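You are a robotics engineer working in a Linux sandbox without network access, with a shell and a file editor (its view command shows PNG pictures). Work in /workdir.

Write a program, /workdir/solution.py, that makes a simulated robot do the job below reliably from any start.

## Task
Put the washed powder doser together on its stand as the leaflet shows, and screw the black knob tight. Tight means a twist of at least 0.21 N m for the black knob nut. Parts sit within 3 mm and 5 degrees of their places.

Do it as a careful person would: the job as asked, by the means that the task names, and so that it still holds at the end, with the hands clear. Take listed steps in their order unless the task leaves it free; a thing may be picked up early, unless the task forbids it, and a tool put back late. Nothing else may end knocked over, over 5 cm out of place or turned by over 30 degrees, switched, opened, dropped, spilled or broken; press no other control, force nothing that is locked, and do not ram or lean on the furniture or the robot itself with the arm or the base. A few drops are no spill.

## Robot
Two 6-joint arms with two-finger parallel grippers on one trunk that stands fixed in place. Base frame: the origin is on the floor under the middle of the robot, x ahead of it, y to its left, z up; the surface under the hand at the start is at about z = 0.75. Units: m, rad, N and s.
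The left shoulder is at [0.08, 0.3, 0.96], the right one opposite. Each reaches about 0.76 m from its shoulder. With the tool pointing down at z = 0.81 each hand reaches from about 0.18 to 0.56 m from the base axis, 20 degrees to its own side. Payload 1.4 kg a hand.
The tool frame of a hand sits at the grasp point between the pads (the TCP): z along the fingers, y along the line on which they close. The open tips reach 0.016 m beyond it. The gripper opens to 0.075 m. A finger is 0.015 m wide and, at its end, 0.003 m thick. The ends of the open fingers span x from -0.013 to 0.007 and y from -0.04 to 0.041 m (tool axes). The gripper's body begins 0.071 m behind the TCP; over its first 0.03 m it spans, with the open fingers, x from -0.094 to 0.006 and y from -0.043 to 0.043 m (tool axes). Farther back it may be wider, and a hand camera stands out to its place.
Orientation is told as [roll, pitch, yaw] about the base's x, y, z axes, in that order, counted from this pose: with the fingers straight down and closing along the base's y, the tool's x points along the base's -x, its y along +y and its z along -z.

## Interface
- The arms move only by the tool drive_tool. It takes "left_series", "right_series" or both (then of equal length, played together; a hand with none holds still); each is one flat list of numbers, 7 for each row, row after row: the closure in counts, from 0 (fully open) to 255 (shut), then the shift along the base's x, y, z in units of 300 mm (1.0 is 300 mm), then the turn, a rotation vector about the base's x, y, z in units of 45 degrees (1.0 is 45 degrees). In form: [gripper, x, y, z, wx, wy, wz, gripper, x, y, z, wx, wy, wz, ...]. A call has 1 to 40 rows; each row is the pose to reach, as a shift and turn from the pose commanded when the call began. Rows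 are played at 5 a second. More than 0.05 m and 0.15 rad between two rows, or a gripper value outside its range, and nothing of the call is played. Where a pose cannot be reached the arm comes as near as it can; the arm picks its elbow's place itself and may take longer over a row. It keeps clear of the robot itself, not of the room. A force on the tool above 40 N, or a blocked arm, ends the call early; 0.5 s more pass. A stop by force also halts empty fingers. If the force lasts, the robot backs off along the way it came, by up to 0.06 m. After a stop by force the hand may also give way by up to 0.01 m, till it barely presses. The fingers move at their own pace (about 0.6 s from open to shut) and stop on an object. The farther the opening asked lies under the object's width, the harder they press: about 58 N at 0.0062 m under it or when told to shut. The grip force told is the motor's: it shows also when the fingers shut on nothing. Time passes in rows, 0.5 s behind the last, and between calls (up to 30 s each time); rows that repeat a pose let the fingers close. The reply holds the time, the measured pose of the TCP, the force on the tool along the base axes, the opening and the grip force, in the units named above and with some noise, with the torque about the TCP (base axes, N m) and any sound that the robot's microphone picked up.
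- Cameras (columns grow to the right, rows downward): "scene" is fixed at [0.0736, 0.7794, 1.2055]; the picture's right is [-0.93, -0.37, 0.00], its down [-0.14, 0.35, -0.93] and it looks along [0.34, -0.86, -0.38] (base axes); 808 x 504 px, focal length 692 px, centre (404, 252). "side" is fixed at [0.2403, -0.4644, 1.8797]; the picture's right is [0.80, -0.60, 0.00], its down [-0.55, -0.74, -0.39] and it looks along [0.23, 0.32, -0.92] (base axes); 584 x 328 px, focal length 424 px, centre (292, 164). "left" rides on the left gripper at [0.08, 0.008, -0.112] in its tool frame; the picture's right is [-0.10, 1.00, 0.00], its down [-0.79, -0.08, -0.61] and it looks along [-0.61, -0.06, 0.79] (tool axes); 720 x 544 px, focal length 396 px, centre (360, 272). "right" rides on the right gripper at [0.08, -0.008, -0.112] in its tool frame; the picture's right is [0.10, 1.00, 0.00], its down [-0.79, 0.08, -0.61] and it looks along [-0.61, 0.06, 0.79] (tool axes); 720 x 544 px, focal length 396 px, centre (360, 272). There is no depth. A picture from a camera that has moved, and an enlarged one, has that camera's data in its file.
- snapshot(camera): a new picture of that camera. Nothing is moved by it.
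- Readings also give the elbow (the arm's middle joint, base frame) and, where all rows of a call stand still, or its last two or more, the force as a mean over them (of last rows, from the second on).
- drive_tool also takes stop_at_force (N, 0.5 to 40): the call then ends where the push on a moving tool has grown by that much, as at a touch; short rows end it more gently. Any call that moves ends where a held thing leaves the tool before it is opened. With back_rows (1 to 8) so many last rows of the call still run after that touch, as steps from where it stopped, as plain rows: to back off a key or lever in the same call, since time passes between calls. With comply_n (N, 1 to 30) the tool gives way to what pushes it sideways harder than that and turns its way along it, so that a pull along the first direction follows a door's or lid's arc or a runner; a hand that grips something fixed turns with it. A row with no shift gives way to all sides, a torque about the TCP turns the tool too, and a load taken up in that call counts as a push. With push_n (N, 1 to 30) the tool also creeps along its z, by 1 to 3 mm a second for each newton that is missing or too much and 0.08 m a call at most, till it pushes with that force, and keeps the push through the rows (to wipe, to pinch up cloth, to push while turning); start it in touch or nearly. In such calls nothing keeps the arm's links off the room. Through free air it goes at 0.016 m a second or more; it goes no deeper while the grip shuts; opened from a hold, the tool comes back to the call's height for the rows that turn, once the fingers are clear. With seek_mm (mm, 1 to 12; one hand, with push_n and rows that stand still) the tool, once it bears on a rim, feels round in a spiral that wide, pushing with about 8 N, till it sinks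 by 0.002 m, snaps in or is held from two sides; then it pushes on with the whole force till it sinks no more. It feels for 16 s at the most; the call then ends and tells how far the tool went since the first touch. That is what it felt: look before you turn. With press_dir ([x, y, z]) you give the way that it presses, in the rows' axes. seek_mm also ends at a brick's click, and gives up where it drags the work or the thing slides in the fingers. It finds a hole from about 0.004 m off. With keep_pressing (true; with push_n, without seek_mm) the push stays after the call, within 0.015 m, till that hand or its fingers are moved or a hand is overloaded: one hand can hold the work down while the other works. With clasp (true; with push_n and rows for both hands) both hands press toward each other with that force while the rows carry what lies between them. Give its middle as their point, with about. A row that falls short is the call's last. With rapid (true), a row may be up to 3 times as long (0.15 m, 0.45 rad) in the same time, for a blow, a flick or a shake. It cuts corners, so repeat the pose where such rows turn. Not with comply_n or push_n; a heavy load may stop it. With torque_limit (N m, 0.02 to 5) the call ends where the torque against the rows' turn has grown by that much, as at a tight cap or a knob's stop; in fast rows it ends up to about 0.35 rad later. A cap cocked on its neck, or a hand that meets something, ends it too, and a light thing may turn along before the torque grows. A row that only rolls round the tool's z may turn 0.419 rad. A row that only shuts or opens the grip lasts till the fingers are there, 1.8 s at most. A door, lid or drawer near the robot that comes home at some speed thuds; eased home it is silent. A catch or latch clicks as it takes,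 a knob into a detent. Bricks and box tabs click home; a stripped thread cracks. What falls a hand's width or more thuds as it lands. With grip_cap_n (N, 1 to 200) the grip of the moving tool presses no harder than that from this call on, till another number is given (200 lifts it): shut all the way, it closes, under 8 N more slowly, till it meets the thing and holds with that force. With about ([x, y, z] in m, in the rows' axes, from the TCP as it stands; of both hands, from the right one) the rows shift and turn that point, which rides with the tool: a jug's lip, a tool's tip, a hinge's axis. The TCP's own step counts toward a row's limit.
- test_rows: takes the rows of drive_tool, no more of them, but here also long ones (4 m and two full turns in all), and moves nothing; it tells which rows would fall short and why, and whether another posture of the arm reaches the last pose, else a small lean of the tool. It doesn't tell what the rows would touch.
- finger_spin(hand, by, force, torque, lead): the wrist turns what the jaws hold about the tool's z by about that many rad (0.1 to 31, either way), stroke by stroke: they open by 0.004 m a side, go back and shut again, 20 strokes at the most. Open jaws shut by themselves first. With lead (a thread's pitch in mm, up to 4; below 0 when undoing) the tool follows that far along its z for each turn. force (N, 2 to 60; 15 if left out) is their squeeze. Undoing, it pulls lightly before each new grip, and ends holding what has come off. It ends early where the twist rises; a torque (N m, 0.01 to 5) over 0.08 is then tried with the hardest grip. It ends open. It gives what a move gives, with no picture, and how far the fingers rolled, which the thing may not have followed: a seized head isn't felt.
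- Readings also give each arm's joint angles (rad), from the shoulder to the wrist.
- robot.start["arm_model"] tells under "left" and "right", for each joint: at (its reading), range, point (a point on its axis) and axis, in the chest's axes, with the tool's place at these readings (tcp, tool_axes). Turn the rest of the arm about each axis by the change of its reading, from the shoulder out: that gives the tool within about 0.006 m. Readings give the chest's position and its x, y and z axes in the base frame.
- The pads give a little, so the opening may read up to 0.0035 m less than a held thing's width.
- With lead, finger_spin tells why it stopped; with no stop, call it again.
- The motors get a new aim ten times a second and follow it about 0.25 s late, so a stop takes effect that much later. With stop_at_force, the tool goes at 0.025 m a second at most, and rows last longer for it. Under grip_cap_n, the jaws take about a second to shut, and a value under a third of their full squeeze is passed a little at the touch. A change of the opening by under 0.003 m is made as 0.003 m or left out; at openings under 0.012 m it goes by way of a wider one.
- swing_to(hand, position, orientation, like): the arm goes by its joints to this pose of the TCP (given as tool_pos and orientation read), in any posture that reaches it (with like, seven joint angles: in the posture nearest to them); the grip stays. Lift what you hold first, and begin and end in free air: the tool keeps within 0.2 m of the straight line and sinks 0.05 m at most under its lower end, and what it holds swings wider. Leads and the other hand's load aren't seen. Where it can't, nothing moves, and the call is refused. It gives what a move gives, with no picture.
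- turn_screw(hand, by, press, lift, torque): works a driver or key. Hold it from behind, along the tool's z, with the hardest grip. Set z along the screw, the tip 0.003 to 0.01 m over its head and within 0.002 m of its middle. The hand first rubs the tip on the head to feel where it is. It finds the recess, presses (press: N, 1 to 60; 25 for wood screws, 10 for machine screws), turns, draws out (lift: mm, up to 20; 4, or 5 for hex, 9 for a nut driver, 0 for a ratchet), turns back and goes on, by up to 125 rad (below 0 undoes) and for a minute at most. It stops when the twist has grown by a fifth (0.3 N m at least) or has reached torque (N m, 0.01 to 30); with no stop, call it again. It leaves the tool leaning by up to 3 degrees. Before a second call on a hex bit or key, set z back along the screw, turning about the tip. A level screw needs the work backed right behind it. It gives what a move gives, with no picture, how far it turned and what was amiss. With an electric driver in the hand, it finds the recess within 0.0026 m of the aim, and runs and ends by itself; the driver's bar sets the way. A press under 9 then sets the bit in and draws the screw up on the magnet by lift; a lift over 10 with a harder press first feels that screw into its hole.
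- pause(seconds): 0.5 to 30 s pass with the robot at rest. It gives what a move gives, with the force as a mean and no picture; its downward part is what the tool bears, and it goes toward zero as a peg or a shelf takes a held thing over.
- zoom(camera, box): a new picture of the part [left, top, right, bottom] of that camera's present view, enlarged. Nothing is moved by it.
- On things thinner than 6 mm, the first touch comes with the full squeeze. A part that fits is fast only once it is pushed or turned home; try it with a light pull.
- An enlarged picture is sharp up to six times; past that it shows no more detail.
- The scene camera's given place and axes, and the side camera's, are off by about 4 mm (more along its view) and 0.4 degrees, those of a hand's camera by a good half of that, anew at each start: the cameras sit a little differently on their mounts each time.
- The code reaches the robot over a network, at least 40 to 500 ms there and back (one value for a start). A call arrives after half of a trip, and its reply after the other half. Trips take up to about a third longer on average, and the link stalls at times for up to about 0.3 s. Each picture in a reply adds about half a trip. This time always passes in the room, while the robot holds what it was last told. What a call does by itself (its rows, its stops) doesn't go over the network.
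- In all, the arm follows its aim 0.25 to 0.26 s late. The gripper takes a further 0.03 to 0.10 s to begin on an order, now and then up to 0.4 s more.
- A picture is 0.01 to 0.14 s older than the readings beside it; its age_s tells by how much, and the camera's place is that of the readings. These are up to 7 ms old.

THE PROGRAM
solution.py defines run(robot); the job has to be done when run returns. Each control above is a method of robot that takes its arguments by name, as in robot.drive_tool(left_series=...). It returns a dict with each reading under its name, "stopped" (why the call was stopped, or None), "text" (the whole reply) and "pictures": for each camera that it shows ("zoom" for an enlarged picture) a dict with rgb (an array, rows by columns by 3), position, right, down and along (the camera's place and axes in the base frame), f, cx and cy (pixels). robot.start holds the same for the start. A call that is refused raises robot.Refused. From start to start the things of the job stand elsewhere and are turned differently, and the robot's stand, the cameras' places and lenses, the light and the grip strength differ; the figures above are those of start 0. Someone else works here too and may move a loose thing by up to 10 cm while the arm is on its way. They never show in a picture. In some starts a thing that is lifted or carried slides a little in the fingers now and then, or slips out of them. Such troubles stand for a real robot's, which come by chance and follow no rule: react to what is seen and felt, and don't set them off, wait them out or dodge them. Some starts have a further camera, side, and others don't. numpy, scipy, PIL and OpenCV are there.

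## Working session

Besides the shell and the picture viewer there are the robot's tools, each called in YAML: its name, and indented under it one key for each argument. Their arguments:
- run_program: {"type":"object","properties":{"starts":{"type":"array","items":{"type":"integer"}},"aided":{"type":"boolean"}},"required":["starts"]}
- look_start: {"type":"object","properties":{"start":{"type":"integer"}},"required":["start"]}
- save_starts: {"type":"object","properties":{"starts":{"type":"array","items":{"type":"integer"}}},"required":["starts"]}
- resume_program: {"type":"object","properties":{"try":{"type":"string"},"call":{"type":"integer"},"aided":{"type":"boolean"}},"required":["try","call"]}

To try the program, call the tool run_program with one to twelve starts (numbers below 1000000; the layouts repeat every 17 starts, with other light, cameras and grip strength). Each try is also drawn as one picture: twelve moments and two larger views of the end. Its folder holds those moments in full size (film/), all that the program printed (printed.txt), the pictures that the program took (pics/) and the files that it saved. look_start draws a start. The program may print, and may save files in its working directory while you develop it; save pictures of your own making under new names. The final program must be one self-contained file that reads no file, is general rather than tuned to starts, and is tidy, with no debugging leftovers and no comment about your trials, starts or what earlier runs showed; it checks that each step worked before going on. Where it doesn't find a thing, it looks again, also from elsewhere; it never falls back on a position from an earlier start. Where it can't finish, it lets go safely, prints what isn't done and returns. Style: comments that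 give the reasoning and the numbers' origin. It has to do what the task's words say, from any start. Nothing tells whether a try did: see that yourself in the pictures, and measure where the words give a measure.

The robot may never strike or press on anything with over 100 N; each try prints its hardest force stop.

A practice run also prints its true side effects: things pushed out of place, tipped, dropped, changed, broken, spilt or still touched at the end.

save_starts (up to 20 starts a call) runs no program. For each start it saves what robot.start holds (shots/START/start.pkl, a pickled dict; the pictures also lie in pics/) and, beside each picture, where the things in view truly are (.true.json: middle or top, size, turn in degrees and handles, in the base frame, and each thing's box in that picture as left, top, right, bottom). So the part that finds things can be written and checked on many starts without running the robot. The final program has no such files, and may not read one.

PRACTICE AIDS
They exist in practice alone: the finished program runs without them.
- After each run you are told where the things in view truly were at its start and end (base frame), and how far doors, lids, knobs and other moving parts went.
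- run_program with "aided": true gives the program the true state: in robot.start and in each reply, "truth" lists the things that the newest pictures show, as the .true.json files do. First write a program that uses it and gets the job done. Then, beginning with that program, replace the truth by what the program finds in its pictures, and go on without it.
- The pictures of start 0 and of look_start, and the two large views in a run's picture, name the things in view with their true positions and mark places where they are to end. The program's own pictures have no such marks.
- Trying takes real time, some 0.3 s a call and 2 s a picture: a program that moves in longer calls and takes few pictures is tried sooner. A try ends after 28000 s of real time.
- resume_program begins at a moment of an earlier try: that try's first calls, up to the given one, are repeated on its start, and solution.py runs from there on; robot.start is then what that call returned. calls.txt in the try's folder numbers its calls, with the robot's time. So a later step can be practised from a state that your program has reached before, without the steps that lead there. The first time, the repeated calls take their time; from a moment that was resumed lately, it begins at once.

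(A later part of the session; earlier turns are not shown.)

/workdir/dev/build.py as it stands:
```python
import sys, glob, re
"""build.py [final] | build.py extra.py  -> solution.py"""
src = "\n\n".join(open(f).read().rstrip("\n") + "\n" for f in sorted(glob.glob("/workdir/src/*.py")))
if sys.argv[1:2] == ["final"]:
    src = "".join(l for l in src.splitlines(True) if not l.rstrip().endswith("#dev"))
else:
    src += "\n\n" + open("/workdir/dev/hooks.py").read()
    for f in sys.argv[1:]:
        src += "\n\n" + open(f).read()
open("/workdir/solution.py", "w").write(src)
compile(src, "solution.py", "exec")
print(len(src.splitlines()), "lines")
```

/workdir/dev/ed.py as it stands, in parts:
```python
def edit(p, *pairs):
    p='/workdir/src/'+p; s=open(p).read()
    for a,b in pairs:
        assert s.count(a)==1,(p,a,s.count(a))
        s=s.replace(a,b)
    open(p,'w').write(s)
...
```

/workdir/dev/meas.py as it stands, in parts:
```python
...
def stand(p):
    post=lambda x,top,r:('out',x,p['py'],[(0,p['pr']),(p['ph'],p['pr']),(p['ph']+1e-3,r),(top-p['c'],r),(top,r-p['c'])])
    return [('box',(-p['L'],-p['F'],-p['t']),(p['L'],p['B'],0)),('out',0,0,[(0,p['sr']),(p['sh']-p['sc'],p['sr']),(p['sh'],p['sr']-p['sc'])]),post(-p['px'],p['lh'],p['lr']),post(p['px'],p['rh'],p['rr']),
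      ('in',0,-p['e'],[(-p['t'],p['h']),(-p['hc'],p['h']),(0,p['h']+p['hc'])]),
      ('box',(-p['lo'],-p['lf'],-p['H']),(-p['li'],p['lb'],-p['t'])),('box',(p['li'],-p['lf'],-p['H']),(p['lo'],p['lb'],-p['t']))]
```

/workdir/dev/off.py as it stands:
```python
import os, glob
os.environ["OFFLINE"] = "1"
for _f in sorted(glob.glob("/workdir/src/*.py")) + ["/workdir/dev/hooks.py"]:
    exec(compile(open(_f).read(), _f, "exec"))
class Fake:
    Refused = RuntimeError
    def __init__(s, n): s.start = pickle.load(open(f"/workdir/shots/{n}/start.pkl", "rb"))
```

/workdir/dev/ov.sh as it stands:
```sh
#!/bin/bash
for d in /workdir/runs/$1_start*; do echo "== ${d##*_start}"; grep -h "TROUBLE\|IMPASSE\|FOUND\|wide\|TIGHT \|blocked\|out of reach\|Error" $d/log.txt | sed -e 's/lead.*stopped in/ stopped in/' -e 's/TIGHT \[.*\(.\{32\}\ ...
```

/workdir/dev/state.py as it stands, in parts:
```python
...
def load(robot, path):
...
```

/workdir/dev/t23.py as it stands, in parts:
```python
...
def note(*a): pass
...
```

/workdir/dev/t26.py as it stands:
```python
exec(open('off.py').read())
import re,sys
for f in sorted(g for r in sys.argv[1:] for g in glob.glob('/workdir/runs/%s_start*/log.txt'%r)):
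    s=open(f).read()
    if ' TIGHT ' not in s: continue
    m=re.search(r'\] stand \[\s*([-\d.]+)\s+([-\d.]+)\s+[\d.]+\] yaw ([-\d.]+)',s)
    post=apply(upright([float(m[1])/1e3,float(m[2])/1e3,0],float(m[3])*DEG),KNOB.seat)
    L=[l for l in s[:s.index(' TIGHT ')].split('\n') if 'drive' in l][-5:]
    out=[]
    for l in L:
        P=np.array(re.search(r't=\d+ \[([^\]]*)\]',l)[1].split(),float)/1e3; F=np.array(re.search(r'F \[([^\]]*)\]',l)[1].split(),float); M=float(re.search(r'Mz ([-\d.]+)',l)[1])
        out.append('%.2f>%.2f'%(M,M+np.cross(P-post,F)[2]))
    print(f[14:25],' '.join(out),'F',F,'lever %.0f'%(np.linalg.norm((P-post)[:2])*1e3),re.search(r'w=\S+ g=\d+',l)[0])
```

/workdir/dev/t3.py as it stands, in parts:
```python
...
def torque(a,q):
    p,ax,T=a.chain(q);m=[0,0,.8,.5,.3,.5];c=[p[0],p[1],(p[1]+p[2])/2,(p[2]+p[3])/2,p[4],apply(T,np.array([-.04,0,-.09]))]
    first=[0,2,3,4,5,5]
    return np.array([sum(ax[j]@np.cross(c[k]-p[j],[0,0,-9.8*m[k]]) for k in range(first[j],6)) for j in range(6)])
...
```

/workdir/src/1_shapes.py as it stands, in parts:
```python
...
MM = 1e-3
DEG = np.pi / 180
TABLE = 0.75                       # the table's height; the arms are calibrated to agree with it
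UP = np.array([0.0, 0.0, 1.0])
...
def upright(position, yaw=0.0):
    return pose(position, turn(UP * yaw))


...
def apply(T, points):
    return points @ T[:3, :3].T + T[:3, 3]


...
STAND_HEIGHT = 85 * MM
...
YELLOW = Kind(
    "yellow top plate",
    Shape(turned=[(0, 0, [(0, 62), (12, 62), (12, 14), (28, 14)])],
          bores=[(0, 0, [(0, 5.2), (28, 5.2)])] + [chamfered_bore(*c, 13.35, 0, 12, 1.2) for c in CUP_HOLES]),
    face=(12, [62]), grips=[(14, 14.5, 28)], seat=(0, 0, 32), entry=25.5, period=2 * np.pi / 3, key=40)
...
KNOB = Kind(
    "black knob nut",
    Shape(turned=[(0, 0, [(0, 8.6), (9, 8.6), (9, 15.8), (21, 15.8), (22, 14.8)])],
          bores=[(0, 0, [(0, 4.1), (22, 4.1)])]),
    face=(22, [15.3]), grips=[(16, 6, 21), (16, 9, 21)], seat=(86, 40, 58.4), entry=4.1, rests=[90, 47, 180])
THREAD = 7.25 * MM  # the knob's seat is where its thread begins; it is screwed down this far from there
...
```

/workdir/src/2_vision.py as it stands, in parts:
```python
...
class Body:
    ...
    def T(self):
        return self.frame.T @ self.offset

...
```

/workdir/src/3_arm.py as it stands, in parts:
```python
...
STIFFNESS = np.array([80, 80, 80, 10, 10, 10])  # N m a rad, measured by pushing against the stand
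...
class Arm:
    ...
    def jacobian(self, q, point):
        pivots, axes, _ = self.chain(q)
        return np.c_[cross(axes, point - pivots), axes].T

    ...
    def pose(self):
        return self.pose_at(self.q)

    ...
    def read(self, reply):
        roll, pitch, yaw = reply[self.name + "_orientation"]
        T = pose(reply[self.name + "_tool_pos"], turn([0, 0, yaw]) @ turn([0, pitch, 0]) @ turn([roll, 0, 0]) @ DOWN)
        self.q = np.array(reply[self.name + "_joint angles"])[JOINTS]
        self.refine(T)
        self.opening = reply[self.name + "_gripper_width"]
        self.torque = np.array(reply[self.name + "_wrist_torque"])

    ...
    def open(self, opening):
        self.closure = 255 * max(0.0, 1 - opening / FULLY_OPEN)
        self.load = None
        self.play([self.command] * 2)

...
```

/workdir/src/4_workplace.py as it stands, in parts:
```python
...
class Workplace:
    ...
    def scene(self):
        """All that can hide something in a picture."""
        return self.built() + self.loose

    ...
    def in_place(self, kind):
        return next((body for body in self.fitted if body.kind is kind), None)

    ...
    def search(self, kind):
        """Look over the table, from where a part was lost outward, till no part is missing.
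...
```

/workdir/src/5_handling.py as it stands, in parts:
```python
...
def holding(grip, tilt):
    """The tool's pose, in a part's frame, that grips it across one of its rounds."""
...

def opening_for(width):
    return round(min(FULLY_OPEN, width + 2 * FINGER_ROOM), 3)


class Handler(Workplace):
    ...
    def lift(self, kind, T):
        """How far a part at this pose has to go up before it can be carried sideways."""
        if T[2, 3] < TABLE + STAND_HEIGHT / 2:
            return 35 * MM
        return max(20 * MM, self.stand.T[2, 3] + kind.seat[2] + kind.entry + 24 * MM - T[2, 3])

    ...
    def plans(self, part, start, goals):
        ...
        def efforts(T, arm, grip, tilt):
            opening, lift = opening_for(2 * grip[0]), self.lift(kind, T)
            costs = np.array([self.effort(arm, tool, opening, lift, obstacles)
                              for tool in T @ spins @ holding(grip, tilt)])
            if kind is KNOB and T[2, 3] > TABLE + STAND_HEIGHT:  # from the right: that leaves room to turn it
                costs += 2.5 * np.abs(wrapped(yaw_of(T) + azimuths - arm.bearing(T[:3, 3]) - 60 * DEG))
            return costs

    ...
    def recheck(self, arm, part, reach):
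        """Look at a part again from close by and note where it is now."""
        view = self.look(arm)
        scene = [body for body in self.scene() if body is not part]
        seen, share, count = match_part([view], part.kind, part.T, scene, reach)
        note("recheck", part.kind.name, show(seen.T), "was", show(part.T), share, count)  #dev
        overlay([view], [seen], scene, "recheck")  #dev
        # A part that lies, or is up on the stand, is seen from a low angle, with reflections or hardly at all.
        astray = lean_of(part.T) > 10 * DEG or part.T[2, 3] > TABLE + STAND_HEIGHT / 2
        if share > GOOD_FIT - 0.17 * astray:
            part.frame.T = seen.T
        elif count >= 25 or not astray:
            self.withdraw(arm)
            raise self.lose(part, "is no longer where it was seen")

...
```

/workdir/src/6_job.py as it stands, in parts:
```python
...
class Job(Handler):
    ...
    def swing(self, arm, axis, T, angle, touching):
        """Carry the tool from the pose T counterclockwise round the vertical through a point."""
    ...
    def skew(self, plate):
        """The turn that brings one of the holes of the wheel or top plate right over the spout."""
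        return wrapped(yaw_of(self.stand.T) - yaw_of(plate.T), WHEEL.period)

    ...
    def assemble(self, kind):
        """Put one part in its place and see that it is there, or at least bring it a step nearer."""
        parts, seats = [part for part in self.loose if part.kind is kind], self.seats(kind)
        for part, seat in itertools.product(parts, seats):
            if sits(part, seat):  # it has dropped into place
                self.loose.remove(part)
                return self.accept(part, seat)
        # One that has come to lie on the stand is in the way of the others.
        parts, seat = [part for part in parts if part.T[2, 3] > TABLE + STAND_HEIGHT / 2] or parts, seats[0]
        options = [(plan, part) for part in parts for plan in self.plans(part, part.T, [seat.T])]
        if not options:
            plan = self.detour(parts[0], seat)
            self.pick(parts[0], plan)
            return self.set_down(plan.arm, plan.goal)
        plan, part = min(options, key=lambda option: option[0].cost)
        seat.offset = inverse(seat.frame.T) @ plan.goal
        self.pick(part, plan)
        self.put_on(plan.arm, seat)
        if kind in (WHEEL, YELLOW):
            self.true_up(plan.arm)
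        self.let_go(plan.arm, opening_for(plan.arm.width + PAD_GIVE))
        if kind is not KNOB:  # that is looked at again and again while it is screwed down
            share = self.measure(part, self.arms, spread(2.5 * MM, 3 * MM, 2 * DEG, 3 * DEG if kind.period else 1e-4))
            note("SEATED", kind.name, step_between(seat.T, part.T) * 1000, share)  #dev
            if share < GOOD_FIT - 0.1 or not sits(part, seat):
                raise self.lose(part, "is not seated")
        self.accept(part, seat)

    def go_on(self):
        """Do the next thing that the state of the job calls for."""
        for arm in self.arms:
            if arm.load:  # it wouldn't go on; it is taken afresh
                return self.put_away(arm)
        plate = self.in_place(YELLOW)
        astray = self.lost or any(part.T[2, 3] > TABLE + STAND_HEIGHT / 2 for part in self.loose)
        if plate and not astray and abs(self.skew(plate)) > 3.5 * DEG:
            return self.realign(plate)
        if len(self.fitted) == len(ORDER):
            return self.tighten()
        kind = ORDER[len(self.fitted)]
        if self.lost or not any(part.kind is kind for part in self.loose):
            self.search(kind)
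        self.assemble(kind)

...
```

```bash
cd /workdir; grep "REALIGN\|SKEW\|\] turn\|truth\|  drive" runs/032_start63/log.txt | sed -E 's/truth.*(yellow [^;]*); (hopper [^;]*).*/\1 \2/; s/lead \[[^]]*\]//' | cut -c1-120 | head -70
```

```text
[256 544s] REALIGN 25.00 right 60.00 1.60
[257 549s]   drive left 16 t=528 [ 329.3  379.9 1022.9] w=74.6 g=0  F [1.3 0.5 0.8] Mz -0.06  
[258 550s]   drive right 2 t=530 [ 585.7   33.3 1001.5] w=42.2 g=0  F [ 1.5 -0.1 -0.3] Mz 0.00  
[259 554s]   drive right 19 t=534 [524.9  50.4 941.6] w=42.2 g=0  F [-1.8 -0.7 -1.0] Mz 0.06  
[260 556s]   drive right 13 t=538 [554.0  53.5 896.5] w=42.2 g=0  F [-2.2 -2.0 -0.3] Mz -0.04  
[261 568s]   drive right 3 t=540 [554.6  53.3 896.7] w=27.4 g=30  F [-1.5 -2.7 -0.6] Mz -0.02  
[262 596s]   drive right 6 t=542 [557.5  49.3 898.0] w=27.4 g=31  F [-0.6 -0.3  1.1] Mz -0.11  
[263 611s]   drive right 2 t=543 [557.1  49.8 897.2] w=27.4 g=30  F [-2.4 -0.6  0.4] Mz -0.02  
[264 619s]   drive right 2 t=545 [557.3  49.5 897.4] w=42.2 g=0  F [-0.9  0.1 -0.6] Mz 0.00  
[265 622s]   drive right 12 t=548 [536.3  35.8 948.2] w=42.2 g=0  F [ 2.5  1.5 -0.5] Mz -0.02  
[266 627s]   drive right 14 t=551 [ 479.4    4.2 1020.3] w=42.2 g=0  F [ 0.5 -0.1 -0.3] Mz 0.00  
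[267 628s]   drive right 2 t=553 [ 478.2    4.0 1019.7] w=74.9 g=0  F [-1.4 -1.9  0.0] Mz -0.07  
[268 629s]     yellow 579,58,881 y-52 t0 hopper 618,67,921 y102 t0
[268 630s] turn 24.00 was 0.44 best 0.89 rival 0.63
[268 632s] REALIGN 25.00 right 60.00 1.82
[269 639s]   drive right 2 t=559 [ 476.2    4.4 1020.1] w=41.6 g=0  F [-2.1 -0.9 -1.7] Mz 0.01  
[270 642s]   drive right 13 t=562 [523.2  48.8 941.2] w=41.6 g=0  F [2.5 2.9 0.2] Mz 0.05  
[271 647s]   drive right 13 t=565 [551.3  51.1 892.0] w=41.6 g=0  F [-1.6 -1.4  0.2] Mz -0.02  
[272 660s]   drive right 3 t=568 [553.0  53.0 893.3] w=27.7 g=31  F [-0.6 -0.6  0.2] Mz -0.05  
[273 685s]   drive right 6 t=570 [555.8  47.9 894.0] w=27.7 g=30  F [ 0.7  1.2 -0.6] Mz -0.08  
[274 695s]   drive right 2 t=571 [555.5  48.2 893.5] w=27.7 g=31  F [-0.6 -0.9 -0.3] Mz -0.04  
[275 702s]   drive right 2 t=572 [555.6  48.1 893.5] w=41.6 g=0  F [ 0.6 -0.5 -0.7] Mz 0.00  
[276 706s]   drive right 12 t=575 [532.0  33.0 938.3] w=41.6 g=0  F [ 1.9  0.9 -0.6] Mz 0.03  
[277 710s]   drive right 14 t=579 [ 477.3    1.7 1019.8] w=41.6 g=0  F [-1.0 -0.4  0.2] Mz 0.00  
[278 712s]   drive right 2 t=580 [ 476.8    1.3 1019.1] w=74.6 g=0  F [-1.9 -0.8 -1.1] Mz -0.03  
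[279 713s]     yellow 579,58,881 y-29 t0 hopper 618,67,921 y102 t0
[279 713s] turn 24.00 was 0.50 best 0.90 rival 0.66
[279 714s] SKEW -48.13
[279 716s] REALIGN -25.00 right 60.00 1.78
[280 720s]   drive right 2 t=586 [ 475.7    1.9 1017.6] w=41.6 g=0  F [-1.2 -0.9 -1.1] Mz -0.01  
[281 722s]   drive right 14 t=589 [529.2  33.3 938.1] w=41.6 g=0  F [ 1.7  1.8 -0.2] Mz 0.03  
[282 725s]   drive right 12 t=593 [554.0  48.4 893.4] w=41.6 g=0  F [-2.2 -1.3 -0.2] Mz 0.00  
[283 737s]   drive right 3 t=594 [554.4  49.3 893.0] w=27.7 g=31  F [-1.6 -1.0  0.0] Mz -0.03  
[284 763s]   drive right 6 t=596 [551.0  56.1 892.9] w=27.7 g=31  F [-1.8 -1.9  0.6] Mz 0.04  
[285 779s]   drive right 2 t=598 [551.1  56.1 893.9] w=27.7 g=31  F [-0.1  0.3 -0.8] Mz 0.03  
[286 787s]   drive right 2 t=599 [551.5  55.7 893.8] w=41.6 g=0  F [-0.4 -0.7 -0.7] Mz 0.03  
[287 792s]   drive right 12 t=602 [521.3  52.3 936.5] w=41.6 g=0  F [1.9 1.4 0.7] Mz 0.01  
[288 795s]   drive right 13 t=606 [ 478.8    4.5 1020.1] w=41.6 g=0  F [-2.6 -1.1 -1.9] Mz -0.02  
[289 796s]   drive right 2 t=607 [ 477.6    3.9 1021.0] w=74.6 g=0  F [-3.2 -1.5 -1.6] Mz -0.03  
[290 797s]     yellow 579,58,881 y-53 t0 hopper 618,67,921 y102 t0
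[290 798s] turn -24.00 was 0.47 best 0.88 rival 0.61
[290 798s] SKEW -24.12
[290 801s] REALIGN -24.12 right 60.00 1.78
[291 807s]   drive right 2 t=613 [ 477.6    4.1 1020.0] w=41.9 g=0  F [ 0.1 -0.9 -0.7] Mz -0.03  
[292 810s]   drive right 14 t=617 [529.6  32.2 937.6] w=41.9 g=0  F [0.5 0.6 0.1] Mz 0.00  
[293 814s]   drive right 12 t=620 [553.6  47.4 895.3] w=41.9 g=0  F [-1.9 -2.1  0.9] Mz 0.05  
[294 824s]   drive right 3 t=622 [554.6  47.6 896.0] w=27.4 g=31  F [-1.8 -1.9 -0.4] Mz 0.00  
[295 848s]   drive right 6 t=624 [549.3  55.3 897.0] w=27.1 g=30  F [0.3 0.3 0.0] Mz 0.10  
[296 858s]   drive right 2 t=626 [549.9  54.7 897.5] w=27.1 g=30  F [0.5 1.1 0.8] Mz -0.05  
[297 864s]   drive right 2 t=627 [549.7  54.9 897.4] w=42.2 g=0  F [ 1.0  0.3 -1.3] Mz -0.01  
[298 867s]   drive right 12 t=630 [519.8  50.8 940.4] w=42.2 g=0  F [ 2.9  1.5 -0.7] Mz 0.00  
[299 871s]   drive right 13 t=633 [ 476.6    4.0 1018.7] w=42.2 g=0  F [-1.6 -1.1 -0.6] Mz -0.04  
[300 873s]   drive right 2 t=635 [ 476.6    3.9 1019.2] w=74.9 g=0  F [-2.7 -1.5 -1.0] Mz -0.03  
[301 876s]     yellow 578,57,881 y-74 t0 hopper 618,67,921 y102 t0
[301 876s] turn -21.00 was 0.47 best 0.85 rival 0.61
[301 876s] SKEW -3.50
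[301 879s] REALIGN -3.50 right 60.00 1.33
[302 885s]   drive right 2 t=641 [ 476.9    3.7 1019.2] w=41.9 g=0  F [-0.8 -0.8 -0.5] Mz -0.02  
[303 889s]   drive right 14 t=644 [529.5  32.9 940.5] w=41.9 g=0  F [0.1 1.0 0.2] Mz 0.01  
[304 893s]   drive right 13 t=648 [553.6  49.0 896.5] w=41.9 g=0  F [-1.5 -1.8  0.2] Mz 0.01  
[305 909s]   drive right 3 t=650 [557.5  49.2 900.2] w=26.7 g=26  F [-0.1  1.0  1.5] Mz 0.01  
[306 924s]   drive right 3 t=651 [555.1  51.7 900.3] w=26.7 g=26  F [-0.4  0.0  0.3] Mz 0.06  
[307 936s]   drive right 2 t=652 [555.1  51.9 900.7] w=26.7 g=27  F [-0.1  0.6  1.2] Mz 0.01  
[308 944s]   drive right 2 t=654 [555.2  51.7 900.7] w=41.6 g=0  F [ 0.4 -0.1  0.6] Mz -0.01  
[309 948s]   drive right 12 t=657 [529.5  36.9 942.8] w=41.6 g=0  F [1.7 0.2 0.4] Mz 0.03  
[310 951s]   drive right 14 t=660 [ 476.6    3.3 1021.9] w=41.6 g=0  F [-2.1 -2.4 -1.8] Mz 0.00  
[311 952s]   drive right 2 t=662 [ 476.7    3.4 1022.1] w=74.6 g=0  F [-0.5 -0.5  0.3] Mz -0.05  
[312 953s]     yellow 578,58,881 y-76 t0 hopper 618,67,921 y102 t0
[312 954s] turn -3.00 was 0.81 best 0.84 rival 0.61
[312 954s] SKEW -1.59
```

```bash
cd /workdir; cat > /tmp/e.py <<'E'
exec(open('dev/ed.py').read())
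edit('5_handling.py',
('''def opening_for(width):''','''def aloft(T):
    """Whether a part in this pose is up on the stand rather than on the table."""
    return T[2, 3] > TABLE + STAND_HEIGHT / 2


def opening_for(width):'''),
('if T[2, 3] < TABLE + STAND_HEIGHT / 2:','if not aloft(T):'),
('or part.T[2, 3] > TABLE + STAND_HEIGHT / 2','or aloft(part.T)'),
('kind is KNOB and T[2, 3] > TABLE + STAND_HEIGHT:','kind is KNOB and aloft(T):'))
edit('6_job.py',
('if part.T[2, 3] > TABLE + STAND_HEIGHT / 2]','if aloft(part.T)]'),
('''        plate = self.in_place(YELLOW)
        astray = self.lost or any(part.T[2, 3] > TABLE + STAND_HEIGHT / 2 for part in self.loose)
        if plate and not astray and abs(self.skew(plate)) > 3.5 * DEG:
''','''        plate, astray = self.in_place(YELLOW), self.lost or any(aloft(part.T) for part in self.loose)
        if plate and not astray and abs(self.skew(plate)) > 2.7 * DEG:  # the wheel may lag it by 2 degrees more
'''))
E
python3 /tmp/e.py; python3 dev/build.py dev/state.py dev/r2.py
```

```text
2331 lines
```

run_program:
  starts: [62,69,70,71,72,73,74,75]
  aided: true

```text
start 62: the program ran to its end; ended at 987 s after 511 calls; force stops 0; side effects: none; picture: runs/033_start62/film.png
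truly, at the start (base frame, m): outlet spout middle [0.497, 0.004, 0.772], turned -111.0 degrees; white wear plate middle [0.626, -0.019, 0.765], turned -70.0 degrees; blue cup wheel middle [0.529, 0.114, 0.762], turned -87.0 degrees; measuring cup middle [0.341, -0.315, 0.768], turned -76.0 degrees; measuring cup middle [0.393, -0.361, 0.768], turned -132.0 degrees; measuring cup middle [0.384, -0.419, 0.768], turned -74.0 degrees; yellow top plate middle [0.502, -0.444, 0.764], turned -121.0 degrees; powder hopper middle [0.436, -0.592, 0.791], turned -9.0 degrees; black knob nut middle [0.396, -0.119, 0.761], turned 60.0 degrees; leaflet middle [0.627, -0.572, 0.899], turned -103.0 degrees
truly, at the end (base frame, m): outlet spout middle [0.523, -0.219, 0.821], turned -145.0 degrees; white wear plate middle [0.561, -0.229, 0.85], turned -105.0 degrees; blue cup wheel middle [0.562, -0.229, 0.855], turned -106.0 degrees; measuring cup middle [0.523, -0.218, 0.861], turned -70.0 degrees; measuring cup middle [0.572, -0.268, 0.861], turned -157.0 degrees; measuring cup middle [0.591, -0.201, 0.861], turned -19.0 degrees; yellow top plate middle [0.561, -0.229, 0.881], turned -106.0 degrees; powder hopper middle [0.6, -0.239, 0.921], turned 75.0 degrees; black knob nut middle [0.578, -0.322, 0.897], turned 54.0 degrees; leaflet middle [0.627, -0.572, 0.899], turned -103.0 degrees
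DONE

start 69: the program ran to its end; ended at 1155 s after 517 calls; force stops 0; side effects: none; picture: runs/033_start69/film.png
truly, at the start (base frame, m): outlet spout middle [0.398, 0.182, 0.772], turned -79.0 degrees; white wear plate middle [0.569, 0.26, 0.765], turned -42.0 degrees; blue cup wheel middle [0.463, 0.328, 0.762], turned -70.0 degrees; measuring cup middle [0.497, -0.049, 0.768], turned -50.0 degrees; measuring cup middle [0.464, -0.157, 0.768], turned -103.0 degrees; measuring cup middle [0.532, -0.273, 0.768], turned -97.0 degrees; yellow top plate middle [0.666, -0.176, 0.764], turned -97.0 degrees; powder hopper middle [0.668, -0.37, 0.791], turned 27.0 degrees; black knob nut middle [0.505, 0.065, 0.761], turned 130.0 degrees; berry powder tub middle [0.68, 0.42, 0.806], turned -80.0 degrees; orange powder tub middle [0.709, 0.299, 0.806], turned -92.0 degrees; leaflet middle [0.834, -0.232, 0.899], turned -77.0 degrees
truly, at the end (base frame, m): outlet spout middle [0.572, 0.035, 0.821], turned -41.0 degrees; white wear plate middle [0.611, 0.044, 0.85], turned -77.0 degrees; blue cup wheel middle [0.61, 0.044, 0.855], turned -77.0 degrees; measuring cup middle [0.638, 0.015, 0.861], turned -47.0 degrees; measuring cup middle [0.622, 0.082, 0.861], turned -98.0 degrees; measuring cup middle [0.572, 0.035, 0.861], turned 31.0 degrees; yellow top plate middle [0.611, 0.044, 0.881], turned -76.0 degrees; powder hopper middle [0.649, 0.053, 0.921], turned 104.0 degrees; black knob nut middle [0.669, -0.03, 0.897], turned 121.0 degrees; berry powder tub middle [0.68, 0.42, 0.806], turned -80.0 degrees; orange powder tub middle [0.709, 0.299, 0.806], turned -92.0 degrees
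Trying again: the outlet spout is no longer where it was seen.
Trying again: the measuring cup slipped out of the fingers.
DONE

start 70: the program ran to its end; ended at 875 s after 433 calls; force stops 0; side effects: none; picture: runs/033_start70/film.png
truly, at the start (base frame, m): outlet spout middle [0.39, 0.008, 0.772], turned -117.0 degrees; white wear plate middle [0.596, 0.026, 0.765], turned -67.0 degrees; blue cup wheel middle [0.526, 0.135, 0.762], turned -98.0 degrees; measuring cup middle [0.402, -0.249, 0.768], turned -89.0 degrees; measuring cup middle [0.339, -0.374, 0.768], turned -123.0 degrees; measuring cup middle [0.364, -0.435, 0.768], turned -101.0 degrees; yellow top plate middle [0.493, -0.403, 0.764], turned -122.0 degrees; powder hopper middle [0.386, -0.537, 0.791], turned -23.0 degrees; black knob nut middle [0.389, -0.106, 0.761], turned 67.0 degrees; leaflet middle [0.63, -0.488, 0.899], turned -101.0 degrees; berry powder tub middle [0.764, 0.124, 0.806], turned -105.0 degrees
truly, at the end (base frame, m): outlet spout middle [0.503, -0.18, 0.821], turned -140.0 degrees; white wear plate middle [0.543, -0.188, 0.85], turned -101.0 degrees; blue cup wheel middle [0.543, -0.188, 0.855], turned -103.0 degrees; measuring cup middle [0.57, -0.158, 0.861], turned -85.0 degrees; measuring cup middle [0.504, -0.179, 0.861], turned -8.0 degrees; measuring cup middle [0.554, -0.226, 0.861], turned -94.0 degrees; yellow top plate middle [0.543, -0.188, 0.881], turned -103.0 degrees; powder hopper middle [0.581, -0.196, 0.921], turned 79.0 degrees; black knob nut middle [0.564, -0.28, 0.897], turned 69.0 degrees; leaflet middle [0.63, -0.488, 0.899], turned -101.0 degrees
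Trying again: the measuring cup is no longer where it was seen.
DONE

start 71: the program ran to its end; ended at 916 s after 448 calls; force stops 0; side effects: none; picture: runs/033_start71/film.png
truly, at the start (base frame, m): outlet spout middle [0.392, 0.041, 0.772], turned -93.0 degrees; white wear plate middle [0.611, 0.125, 0.765], turned -57.0 degrees; blue cup wheel middle [0.466, 0.24, 0.762], turned -76.0 degrees; measuring cup middle [0.459, -0.13, 0.768], turned -62.0 degrees; measuring cup middle [0.43, -0.292, 0.768], turned -101.0 degrees; measuring cup middle [0.457, -0.387, 0.768], turned -108.0 degrees; yellow top plate middle [0.578, -0.323, 0.764], turned -118.0 degrees; powder hopper middle [0.516, -0.479, 0.791], turned 5.0 degrees; black knob nut middle [0.473, -0.004, 0.761], turned 63.0 degrees; leaflet middle [0.738, -0.419, 0.899], turned -92.0 degrees; berry powder tub middle [0.759, 0.25, 0.806], turned -95.0 degrees; orange powder tub middle [0.756, 0.125, 0.806], turned -107.0 degrees
truly, at the end (base frame, m): outlet spout middle [0.554, -0.094, 0.821], turned 177.0 degrees; white wear plate middle [0.594, -0.095, 0.85], turned -92.0 degrees; blue cup wheel middle [0.595, -0.095, 0.855], turned -92.0 degrees; measuring cup middle [0.616, -0.061, 0.861], turned -44.0 degrees; measuring cup middle [0.613, -0.13, 0.861], turned -84.0 degrees; measuring cup middle [0.555, -0.094, 0.861], turned -72.0 degrees; yellow top plate middle [0.594, -0.095, 0.881], turned -92.0 degrees; powder hopper middle [0.634, -0.096, 0.921], turned 88.0 degrees; black knob nut middle [0.631, -0.182, 0.897], turned 48.0 degrees; leaflet middle [0.738, -0.419, 0.899], turned -92.0 degrees
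Trying again: the outlet spout is no longer where it was seen.
DONE

start 72: the program ran to its end; ended at 926 s after 465 calls; force stops 0; side effects: none; picture: runs/033_start72/film.png
truly, at the start (base frame, m): outlet spout middle [0.483, 0.1, 0.772], turned -80.0 degrees; white wear plate middle [0.56, 0.265, 0.765], turned -42.0 degrees; blue cup wheel middle [0.421, 0.337, 0.762], turned -61.0 degrees; measuring cup middle [0.442, -0.009, 0.768], turned -71.0 degrees; measuring cup middle [0.463, -0.156, 0.768], turned -86.0 degrees; measuring cup middle [0.524, -0.241, 0.768], turned -86.0 degrees; yellow top plate middle [0.636, -0.17, 0.764], turned -94.0 degrees; powder hopper middle [0.61, -0.33, 0.791], turned 21.0 degrees; black knob nut middle [0.428, 0.1, 0.761], turned 106.0 degrees; orange powder tub middle [0.7, 0.302, 0.806], turned -92.0 degrees; berry powder tub middle [0.672, 0.424, 0.806], turned -80.0 degrees; leaflet middle [0.822, -0.229, 0.899], turned -77.0 degrees
truly, at the end (base frame, m): outlet spout middle [0.561, 0.039, 0.821], turned -76.0 degrees; white wear plate middle [0.6, 0.048, 0.85], turned -77.0 degrees; blue cup wheel middle [0.6, 0.047, 0.855], turned -77.0 degrees; measuring cup middle [0.628, 0.018, 0.861], turned -67.0 degrees; measuring cup middle [0.612, 0.086, 0.861], turned -82.0 degrees; measuring cup middle [0.562, 0.038, 0.861], turned -63.0 degrees; yellow top plate middle [0.6, 0.048, 0.881], turned -77.0 degrees; powder hopper middle [0.639, 0.057, 0.921], turned 103.0 degrees; black knob nut middle [0.658, -0.027, 0.897], turned 68.0 degrees; berry powder tub middle [0.672, 0.424, 0.806], turned -80.0 degrees; orange powder tub middle [0.7, 0.302, 0.806], turned -92.0 degrees
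DONE

start 73: the program ran to its end; ended at 861 s after 435 calls; force stops 0; side effects: none; picture: runs/033_start73/film.png
truly, at the start (base frame, m): outlet spout middle [0.396, 0.143, 0.772], turned -67.0 degrees; white wear plate middle [0.574, 0.244, 0.765], turned -50.0 degrees; blue cup wheel middle [0.463, 0.303, 0.762], turned -72.0 degrees; measuring cup middle [0.504, -0.065, 0.768], turned -62.0 degrees; measuring cup middle [0.481, -0.151, 0.768], turned -89.0 degrees; measuring cup middle [0.503, -0.221, 0.768], turned -107.0 degrees; yellow top plate middle [0.64, -0.204, 0.764], turned -100.0 degrees; powder hopper middle [0.591, -0.39, 0.791], turned 16.0 degrees; black knob nut middle [0.449, 0.075, 0.761], turned 97.0 degrees; berry powder tub middle [0.695, 0.386, 0.806], turned -83.0 degrees; orange powder tub middle [0.718, 0.263, 0.806], turned -95.0 degrees; leaflet middle [0.814, -0.274, 0.899], turned -80.0 degrees
truly, at the end (base frame, m): outlet spout middle [0.566, 0.006, 0.821], turned -88.0 degrees; white wear plate middle [0.605, 0.014, 0.85], turned -80.0 degrees; blue cup wheel middle [0.605, 0.014, 0.855], turned -80.0 degrees; measuring cup middle [0.631, -0.017, 0.861], turned -73.0 degrees; measuring cup middle [0.619, 0.052, 0.861], turned -81.0 degrees; measuring cup middle [0.566, 0.007, 0.861], turned -89.0 degrees; yellow top plate middle [0.605, 0.014, 0.881], turned -80.0 degrees; powder hopper middle [0.645, 0.021, 0.921], turned 100.0 degrees; black knob nut middle [0.66, -0.064, 0.897], turned 80.0 degrees; berry powder tub middle [0.695, 0.386, 0.806], turned -83.0 degrees
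DONE

start 74: the program ran to its end; ended at 989 s after 427 calls; force stops 0; side effects: none; picture: runs/033_start74/film.png
truly, at the start (base frame, m): outlet spout middle [0.384, -0.002, 0.772], turned -96.0 degrees; white wear plate middle [0.608, 0.071, 0.765], turned -61.0 degrees; blue cup wheel middle [0.517, 0.182, 0.762], turned -76.0 degrees; measuring cup middle [0.475, -0.163, 0.768], turned -115.0 degrees; measuring cup middle [0.37, -0.254, 0.768], turned -59.0 degrees; measuring cup middle [0.349, -0.394, 0.768], turned -132.0 degrees; yellow top plate middle [0.536, -0.373, 0.764], turned -114.0 degrees; powder hopper middle [0.478, -0.521, 0.791], turned -18.0 degrees; black knob nut middle [0.45, -0.037, 0.761], turned 69.0 degrees; leaflet middle [0.688, -0.449, 0.899], turned -95.0 degrees; berry powder tub middle [0.766, 0.184, 0.806], turned -99.0 degrees; orange powder tub middle [0.752, 0.06, 0.806], turned -111.0 degrees
truly, at the end (base frame, m): outlet spout middle [0.534, -0.142, 0.821], turned -23.0 degrees; white wear plate middle [0.573, -0.147, 0.85], turned -97.0 degrees; blue cup wheel middle [0.573, -0.147, 0.855], turned -98.0 degrees; measuring cup middle [0.598, -0.115, 0.861], turned -84.0 degrees; measuring cup middle [0.588, -0.184, 0.861], turned -137.0 degrees; measuring cup middle [0.534, -0.141, 0.861], turned -71.0 degrees; yellow top plate middle [0.573, -0.147, 0.881], turned -97.0 degrees; powder hopper middle [0.613, -0.151, 0.921], turned 84.0 degrees; black knob nut middle [0.603, -0.236, 0.897], turned 78.0 degrees; leaflet middle [0.688, -0.449, 0.899], turned -95.0 degrees
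Trying again: the outlet spout is no longer where it was seen.
DONE

start 75: the program ran to its end; ended at 1046 s after 579 calls; force stops 0; side effects: none; picture: runs/033_start75/film.png
truly, at the start (base frame, m): outlet spout middle [0.435, 0.211, 0.772], turned -58.0 degrees; white wear plate middle [0.559, 0.276, 0.765], turned -45.0 degrees; blue cup wheel middle [0.393, 0.34, 0.762], turned -63.0 degrees; measuring cup middle [0.43, -0.04, 0.768], turned -82.0 degrees; measuring cup middle [0.451, -0.112, 0.768], turned -80.0 degrees; measuring cup middle [0.508, -0.131, 0.768], turned -80.0 degrees; yellow top plate middle [0.623, -0.148, 0.764], turned -80.0 degrees; powder hopper middle [0.62, -0.365, 0.791], turned 23.0 degrees; black knob nut middle [0.41, 0.132, 0.761], turned 126.0 degrees; berry powder tub middle [0.669, 0.43, 0.806], turned -79.0 degrees; orange powder tub middle [0.699, 0.308, 0.806], turned -91.0 degrees; leaflet middle [0.826, -0.223, 0.899], turned -74.0 degrees
truly, at the end (base frame, m): outlet spout middle [0.564, 0.043, 0.821], turned -73.0 degrees; white wear plate middle [0.602, 0.053, 0.85], turned -76.0 degrees; blue cup wheel middle [0.602, 0.052, 0.855], turned -77.0 degrees; measuring cup middle [0.614, 0.09, 0.861], turned -87.0 degrees; measuring cup middle [0.563, 0.043, 0.861], turned -51.0 degrees; measuring cup middle [0.629, 0.023, 0.861], turned -75.0 degrees; yellow top plate middle [0.602, 0.052, 0.881], turned -77.0 degrees; powder hopper middle [0.641, 0.062, 0.921], turned 104.0 degrees; black knob nut middle [0.662, -0.021, 0.897], turned 89.0 degrees; berry powder tub middle [0.669, 0.43, 0.806], turned -79.0 degrees; orange powder tub middle [0.699, 0.308, 0.806], turned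 -91.0 degrees
Trying again: the powder hopper is no longer where it was seen.
DONE
```

```bash
cd /workdir; cp -r src dev/src_033; sh dev/ov.sh 033 | grep -v "wide" | cut -c1-130; grep -h "\] turn" runs/033_start*/log.txt | awk '$4!=0 && $4!="0.00"{print}' | head -20; grep -h REALIGN runs/033_start*/log.txt; cd dev; python3 t26.py 033; cd ..; cat > dev/stat.py <<'E'
import sys,glob,re,collections
att=collections.defaultdict(list); low=collections.defaultdict(list)
for run in sys.argv[1:]:
  for f in sorted(glob.glob('/workdir/runs/%s_start*/log.txt'%run)):
    a=l=0
    for line in open(f):
        m=re.search(r'PLAN (\w+ \w+)',line)
        if m: kind=m[1]
        a+='lined up?' in line; l+=bool(re.search(r'lowered',line)) and prev
        if 'drive' not in line and 'truth' not in line: prev='lined up?' in line
        if re.search(r'CHECKPOINT [1-9]',line): att[kind].append(a); low[kind].append(l); a=l=0
for k in att: print(k,''.join(str(min(9,x)) for x in att[k]),''.join(str(min(9,x)) for x in low[k]))
E
python3 dev/stat.py 025 026 031 033
```

```text
== 62
[507 1636s] TIGHT ..0  4.0 23.0 14.0 23.0 35.0] 0.05
== 69
[33 166s] TROUBLE the outlet spout is no longer where it was seen
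[37 181s] FOUND outlet spout [344.6 300.9 763.1] yaw 21.5 lean 81.8 [352.6 280.7 766.3] 0.66
[205 718s] TROUBLE the measuring cup slipped out of the fingers
[209 727s] FOUND measuring cup [ 498.4 -232.0  765.2] yaw -72.5 lean 89.3 [ 481.6 -237.3  765.4] 0.68
[513 1721s] TIGHT ..5 11.5  5.5 26.5 28.5 35.5] 0.04
== 70
[178 610s] TROUBLE the measuring cup is no longer where it was seen
[182 617s] FOUND measuring cup [ 276.8 -429.0  752.4] yaw -0.0 lean 0.7 [ 277.0 -428.9  770.0] 0.86
[429 1387s] TIGHT ..0 13.0 22.0 29.0 23.0 37.0] 0.05
== 71
[34 168s] TROUBLE the outlet spout is no longer where it was seen
[38 180s] FOUND outlet spout [418.6 -47.1 761.5] yaw -158.1 lean 81.0 [410.6 -26.9 764.9] 0.70
[444 1397s] TIGHT ..0 21.0 29.0 26.0 32.0 93.0] 0.04
== 72
[461 1475s] TIGHT ..0 17.0 25.0 24.0 19.0 37.0] 0.06
== 73
[431 1358s] TIGHT ..0 15.0 15.0 20.0 16.0 43.0] 0.05
== 74
[34 170s] TROUBLE the outlet spout is no longer where it was seen
[39 184s] FOUND outlet spout [378.5 -75.2 764.8] yaw 4.4 lean 81.6 [380.0 -96.9 768.0] 0.67
[423 1516s] TIGHT ..0  6.0 11.0 16.0 21.0 48.0] 0.06
== 75
[255 773s] TROUBLE the powder hopper is no longer where it was seen
[258 780s] FOUND powder hopper [ 687.9 -329.1  748.3] yaw 24.4 lean 0.7 [ 688.3 -328.8  789.3] 0.67
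[575 1673s] TIGHT ...0  16.0  21.0  23.0  48.0] 0.06
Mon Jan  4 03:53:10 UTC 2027
033_start62 0.09>0.11 0.28>0.31 0.19>0.22 0.28>0.29 0.40>0.43 F [ 4.1 -0.5 -0.1] lever 8 w=30.1 g=50
033_start69 0.16>0.17 0.10>0.11 0.31>0.32 0.33>0.34 0.40>0.42 F [-1.2 -2.0  1.7] lever 12 w=30.2 g=51
033_start70 0.18>0.19 0.27>0.28 0.34>0.35 0.28>0.28 0.42>0.43 F [ 0.7 -1.1 -0.4] lever 8 w=30.3 g=54
033_start71 0.25>0.27 0.33>0.36 0.30>0.33 0.36>0.39 0.97>1.04 F [ 6.1 -2.7 -0.3] lever 10 w=30.8 g=55
033_start72 0.23>0.26 0.31>0.35 0.30>0.32 0.25>0.27 0.43>0.45 F [ 2.3 -0.4 -0.5] lever 12 w=30.2 g=57
033_start73 0.20>0.24 0.20>0.24 0.25>0.29 0.21>0.24 0.48>0.51 F [ 6.0  1.0 -0.5] lever 10 w=31.0 g=58
033_start74 0.12>0.12 0.17>0.18 0.22>0.21 0.27>0.29 0.54>0.57 F [-1.8 -3.2  0.2] lever 9 w=30.7 g=57
033_start75 0.24>0.26 0.22>0.25 0.27>0.29 0.29>0.30 0.54>0.58 F [ 4.8 -0.3 -1.5] lever 11 w=30.1 g=53
outlet spout 22322222222122115222222223111224 11111111111111111111111111111111
white wear 2212222222222222123222221222222 1111111111111111111111111111111
blue cup 2222322422222223223232221222212 1111111111111111111111111111111
measuring cup 221232223122222122222222122122222132222243222223223232122222331232236242312221232222121223 111111111111111111111111111111111111111112111111111111111111111111113111111111111111111111
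yellow top 232322222224232222222262222322 111111111111111111111131111111
powder hopper 222214212322222313334222222122 111112111111111111111111111111
black knob 422231112224223121221141132229 211121111111112111111131121128
```

```bash
cd /workdir; for s in 71 73 74; do grep -B9 "\] TIGHT " runs/033_start$s/log.txt | grep drive | cut -c1-150; echo; done; grep "CHECKPOINT 9" runs/033_start7[134]/log.txt; python3 - <<'E'
import json,glob
f=sorted(glob.glob('/workdir/shots/*/pics/*scene.true.json'))[0]
d=json.load(open(f)); d=d if isinstance(d,list) else d
print([t for t in (d if isinstance(d,list) else d['things']) if 'nut' in t['name']])
E
```

```text
[437 1374s]   drive right 3 t=897 [ 619.5 -201.0  905.1] w=30.8 g=55 lead [ -4.1  22.5 -22.7  24.1 -11.3  -5.4] F [-2.5  0.4 -0.5] Mz 0.13  
[438 1376s]   drive right 3 t=898 [ 619.2 -198.3  906.1] w=30.8 g=56 lead [  2.2 -19.6  10.4 -20.4  18.1  21.8] F [ 4.0 -0.5  0.5] Mz 0.17  
[439 1379s]   drive right 3 t=899 [ 618.5 -197.8  906.1] w=30.8 g=55 lead [  3.0 -18.4   3.9 -10.2  24.6  20.4] F [ 2.9 -1.2  0.1] Mz 0.15  
[440 1383s]   drive right 3 t=900 [ 618.2 -197.3  906.0] w=30.8 g=55 lead [  3.7 -26.0  19.6 -29.1  31.8  34.7] F [ 1.8 -0.4 -0.1] Mz 0.25  
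[441 1387s]   drive right 3 t=902 [ 618.1 -196.8  906.0] w=30.8 g=55 lead [  3.9 -22.8   8.8  -9.3  31.9  24.3] F [ 3.3 -0.7  0.3] Mz 0.33  
[442 1390s]   drive right 3 t=903 [ 617.7 -196.7  905.8] w=30.8 g=55 lead [  4.7 -21.5   2.6   2.0  32.8  20.1] F [ 3.9 -0.2 -0.6] Mz 0.30  
[443 1393s]   drive right 3 t=904 [ 617.3 -196.5  905.7] w=30.8 g=55 lead [  5.8 -25.1  11.7 -11.5  38.1  32.2] F [ 2.5 -1.6 -0.1] Mz 0.36  
[444 1397s]   drive right 3 t=905 [ 616.6 -196.5  906.0] w=30.8 g=55 lead [  7.7 -22.9   5.1  -0.7  40.8  26.5] F [ 6.1 -2.7 -0.3] Mz 0.97  

[425 1339s]   drive right 3 t=843 [657.6 -99.9 904.5] w=31.0 g=57 lead [ -1.6   5.3  -0.5  36.2 -33.8   4.7] F [-1.5 -1.0  0.1] Mz -0.03  
[426 1341s]   drive right 3 t=844 [651.3 -93.5 904.3] w=31.0 g=57 lead [  1.0 -30.2  20.9  -1.1   2.1  32.1] F [ 4.7 -0.3 -0.2] Mz 0.13  
[427 1345s]   drive right 3 t=845 [650.0 -93.3 904.6] w=31.0 g=57 lead [  2.7 -28.0  14.5   7.2   6.7  27.8] F [ 4.8 -0.7  0.4] Mz 0.20  
[428 1349s]   drive right 3 t=847 [649.6 -93.3 904.7] w=31.0 g=57 lead [  4.5 -28.5  12.8  12.4  11.5  26.3] F [ 6.0  1.5 -0.6] Mz 0.20  
[429 1352s]   drive right 3 t=848 [649.2 -92.7 904.9] w=31.0 g=57 lead [  4.6 -33.0  26.5  -5.3  15.9  35.0] F [5.7 0.3 0.1] Mz 0.25  
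[430 1355s]   drive right 3 t=849 [648.7 -92.6 904.6] w=31.0 g=57 lead [  5.8 -32.0  20.5   3.8  17.9  32.2] F [ 5.5  1.9 -0.1] Mz 0.21  
[431 1358s]   drive right 3 t=850 [648.2 -92.2 904.8] w=31.0 g=58 lead [  5.7 -30.3  16.8   8.8  16.3  29.1] F [ 6.0  1.0 -0.5] Mz 0.48  

[415 1485s]   drive right 3 t=967 [ 594.4 -257.3  907.0] w=30.7 g=57 lead [  2.7 -21.7  15.0   2.2  15.3  11.1] F [ 0.7 -0.7 -0.2] Mz 0.06  
[416 1487s]   drive right 3 t=968 [ 593.8 -256.7  907.1] w=30.7 g=57 lead [  2.1 -19.8   9.8  10.0   8.5   6.0] F [4.6 1.0 0.0] Mz 0.05  
[417 1491s]   drive right 3 t=970 [ 593.5 -255.5  906.9] w=30.7 g=57 lead [  4.5 -22.7  13.3   7.1  19.1  14.8] F [ 1.2 -0.6  0.2] Mz 0.08  
[418 1495s]   drive right 3 t=971 [ 592.9 -255.0  906.9] w=30.7 g=57 lead [  6.8 -21.7  11.8   7.6  22.5  16.8] F [ 4.0  1.3 -1.8] Mz 0.05  
[419 1499s]   drive right 3 t=973 [ 592.8 -253.6  907.1] w=30.7 g=57 lead [  6.7 -21.7  13.3   5.6  23.7  19.0] F [ 4.5  0.3 -0.9] Mz 0.12  
[420 1504s]   drive right 3 t=974 [ 592.5 -252.6  907.1] w=30.7 g=57 lead [  6.5 -21.0  14.9  16.6  21.7  18.8] F [ 4.6 -1.4 -2.2] Mz 0.17  
[421 1507s]   drive right 3 t=976 [ 592.4 -251.6  907.7] w=30.7 g=57 lead [ 12.0 -19.1 -12.4  22.2  41.0  31.6] F [ 5.7 -0.2 -5.2] Mz 0.22  
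[422 1511s]   drive right 3 t=977 [ 592.5 -251.2  906.2] w=30.7 g=57 lead [ 11.8  15.3 -13.5  25.5  39.1  31.3] F [-3.2 -1.9 -0.6] Mz 0.27  
[423 1516s]   drive right 3 t=978 [ 592.7 -250.4  906.3] w=30.7 g=57 lead [ 10.9  15.2 -11.1  21.4  37.0  30.2] F [-1.8 -3.2  0.2] Mz 0.54  

runs/033_start71/log.txt:[309 951s] CHECKPOINT 9 call 309
runs/033_start73/log.txt:[292 896s] CHECKPOINT 9 call 292
runs/033_start74/log.txt:[300 1052s] CHECKPOINT 9 call 300
[{'name': 'black knob nut', 'centre': [0.457, 0.0, 0.761], 'size': [0.032, 0.032, 0.022], 'yaw': 116.0, 'tilt': 0, 'foot_top_z': [0.75, 0.772], 'box': [336, 307, 359, 329]}]
```

```bash
cd /workdir; grep "TIGHTEN" runs/033_start73/log.txt; cat > dev/r11.py <<'E'
import traceback
def run(robot):
    now = robot.start
    job = load(robot, "/workdir/runs/033_start73/state_9.pkl")
    try:
        arm = job.arms[1]; job.arms[0].read(now); arm.read(now); r = arm.robot
        arm.command = arm.q + np.array([5.7, -30.3, 16.8, 8.8, 16.3, 29.1]) / 1000; arm.closure = 255.
        post = apply(job.stand.T, KNOB.seat - UP * THREAD)
        def nut(rep): return [t["yaw"] for t in rep["truth"] if "nut" in t["name"]]
        def probe(tag):
            ms = [r.pause(seconds=s)["right_wrist_torque"][2] for s in (.5, .5, .5, .5, 2)]
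            J = arm.jacobian(arm.q + arm.offsets, post + UP * 0.012)
            w = np.linalg.solve(J.T, STIFFNESS * (arm.command - arm.q - arm.centre))
            note("PROBE", tag, "drive %.2f" % arm.torque[2], np.array(ms) * 100, "lead Mz %.2f" % -w[5], "nut", nut(r.snapshot(camera="right")), "hand %.1f" % (np.arctan2(arm.pose[1, 2], arm.pose[0, 2]) / DEG), "w %.1f" % (arm.opening * 1000))
        note(r.pause(seconds=1)["text"][-420:])
        probe(0)
        T = arm.pose; az, tilt = np.arctan2(T[1, 2], T[0, 2]), np.arccos(-T[2, 2])
        for k in range(14):
            job.swing(arm, post, upright(post - UP * 1.5 * MM, az - (k * 3 + 1) * DEG) @ holding(KNOB.grips[0], tilt), -3 * DEG, touching=True)
            probe(k + 1)
    except Exception:
        note(traceback.format_exc()); print(traceback.format_exc()[-300:])
E
python3 dev/build.py dev/state.py dev/r2.py dev/r11.py
```

```text
[292 897s] TIGHTEN right 65.00 71.78 76.00
2355 lines
```

resume_program:
  try: "033_start73"
  call: 431
  aided: true

```text
start 73: the program ran to its end; ended at 978 s after 105 calls; force stops 0; side effects: pd knob is still touched; picture: runs/034_start73/film.png
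truly, at the start (base frame, m): outlet spout middle [0.396, 0.143, 0.772], turned -67.0 degrees; white wear plate middle [0.574, 0.244, 0.765], turned -50.0 degrees; blue cup wheel middle [0.463, 0.303, 0.762], turned -72.0 degrees; measuring cup middle [0.504, -0.065, 0.768], turned -62.0 degrees; measuring cup middle [0.481, -0.151, 0.768], turned -89.0 degrees; measuring cup middle [0.503, -0.221, 0.768], turned -107.0 degrees; yellow top plate middle [0.64, -0.204, 0.764], turned -100.0 degrees; powder hopper middle [0.591, -0.39, 0.791], turned 16.0 degrees; black knob nut middle [0.449, 0.075, 0.761], turned 97.0 degrees; berry powder tub middle [0.695, 0.386, 0.806], turned -83.0 degrees; orange powder tub middle [0.718, 0.263, 0.806], turned -95.0 degrees; leaflet middle [0.814, -0.274, 0.899], turned -80.0 degrees
truly, at the end (base frame, m): outlet spout middle [0.566, 0.006, 0.821], turned -88.0 degrees; white wear plate middle [0.605, 0.014, 0.85], turned -80.0 degrees; blue cup wheel middle [0.605, 0.014, 0.855], turned -80.0 degrees; measuring cup middle [0.631, -0.017, 0.861], turned -73.0 degrees; measuring cup middle [0.619, 0.052, 0.861], turned -81.0 degrees; measuring cup middle [0.566, 0.007, 0.861], turned -89.0 degrees; yellow top plate middle [0.605, 0.014, 0.881], turned -80.0 degrees; powder hopper middle [0.645, 0.021, 0.921], turned 100.0 degrees; black knob nut middle [0.66, -0.064, 0.897], turned 63.0 degrees; leaflet middle [0.814, -0.274, 0.899], turned -80.0 degrees; orange powder tub middle [0.718, 0.263, 0.806], turned -95.0 degrees; berry powder tub middle [0.695, 0.386, 0.806], turned -83.0 degrees
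```

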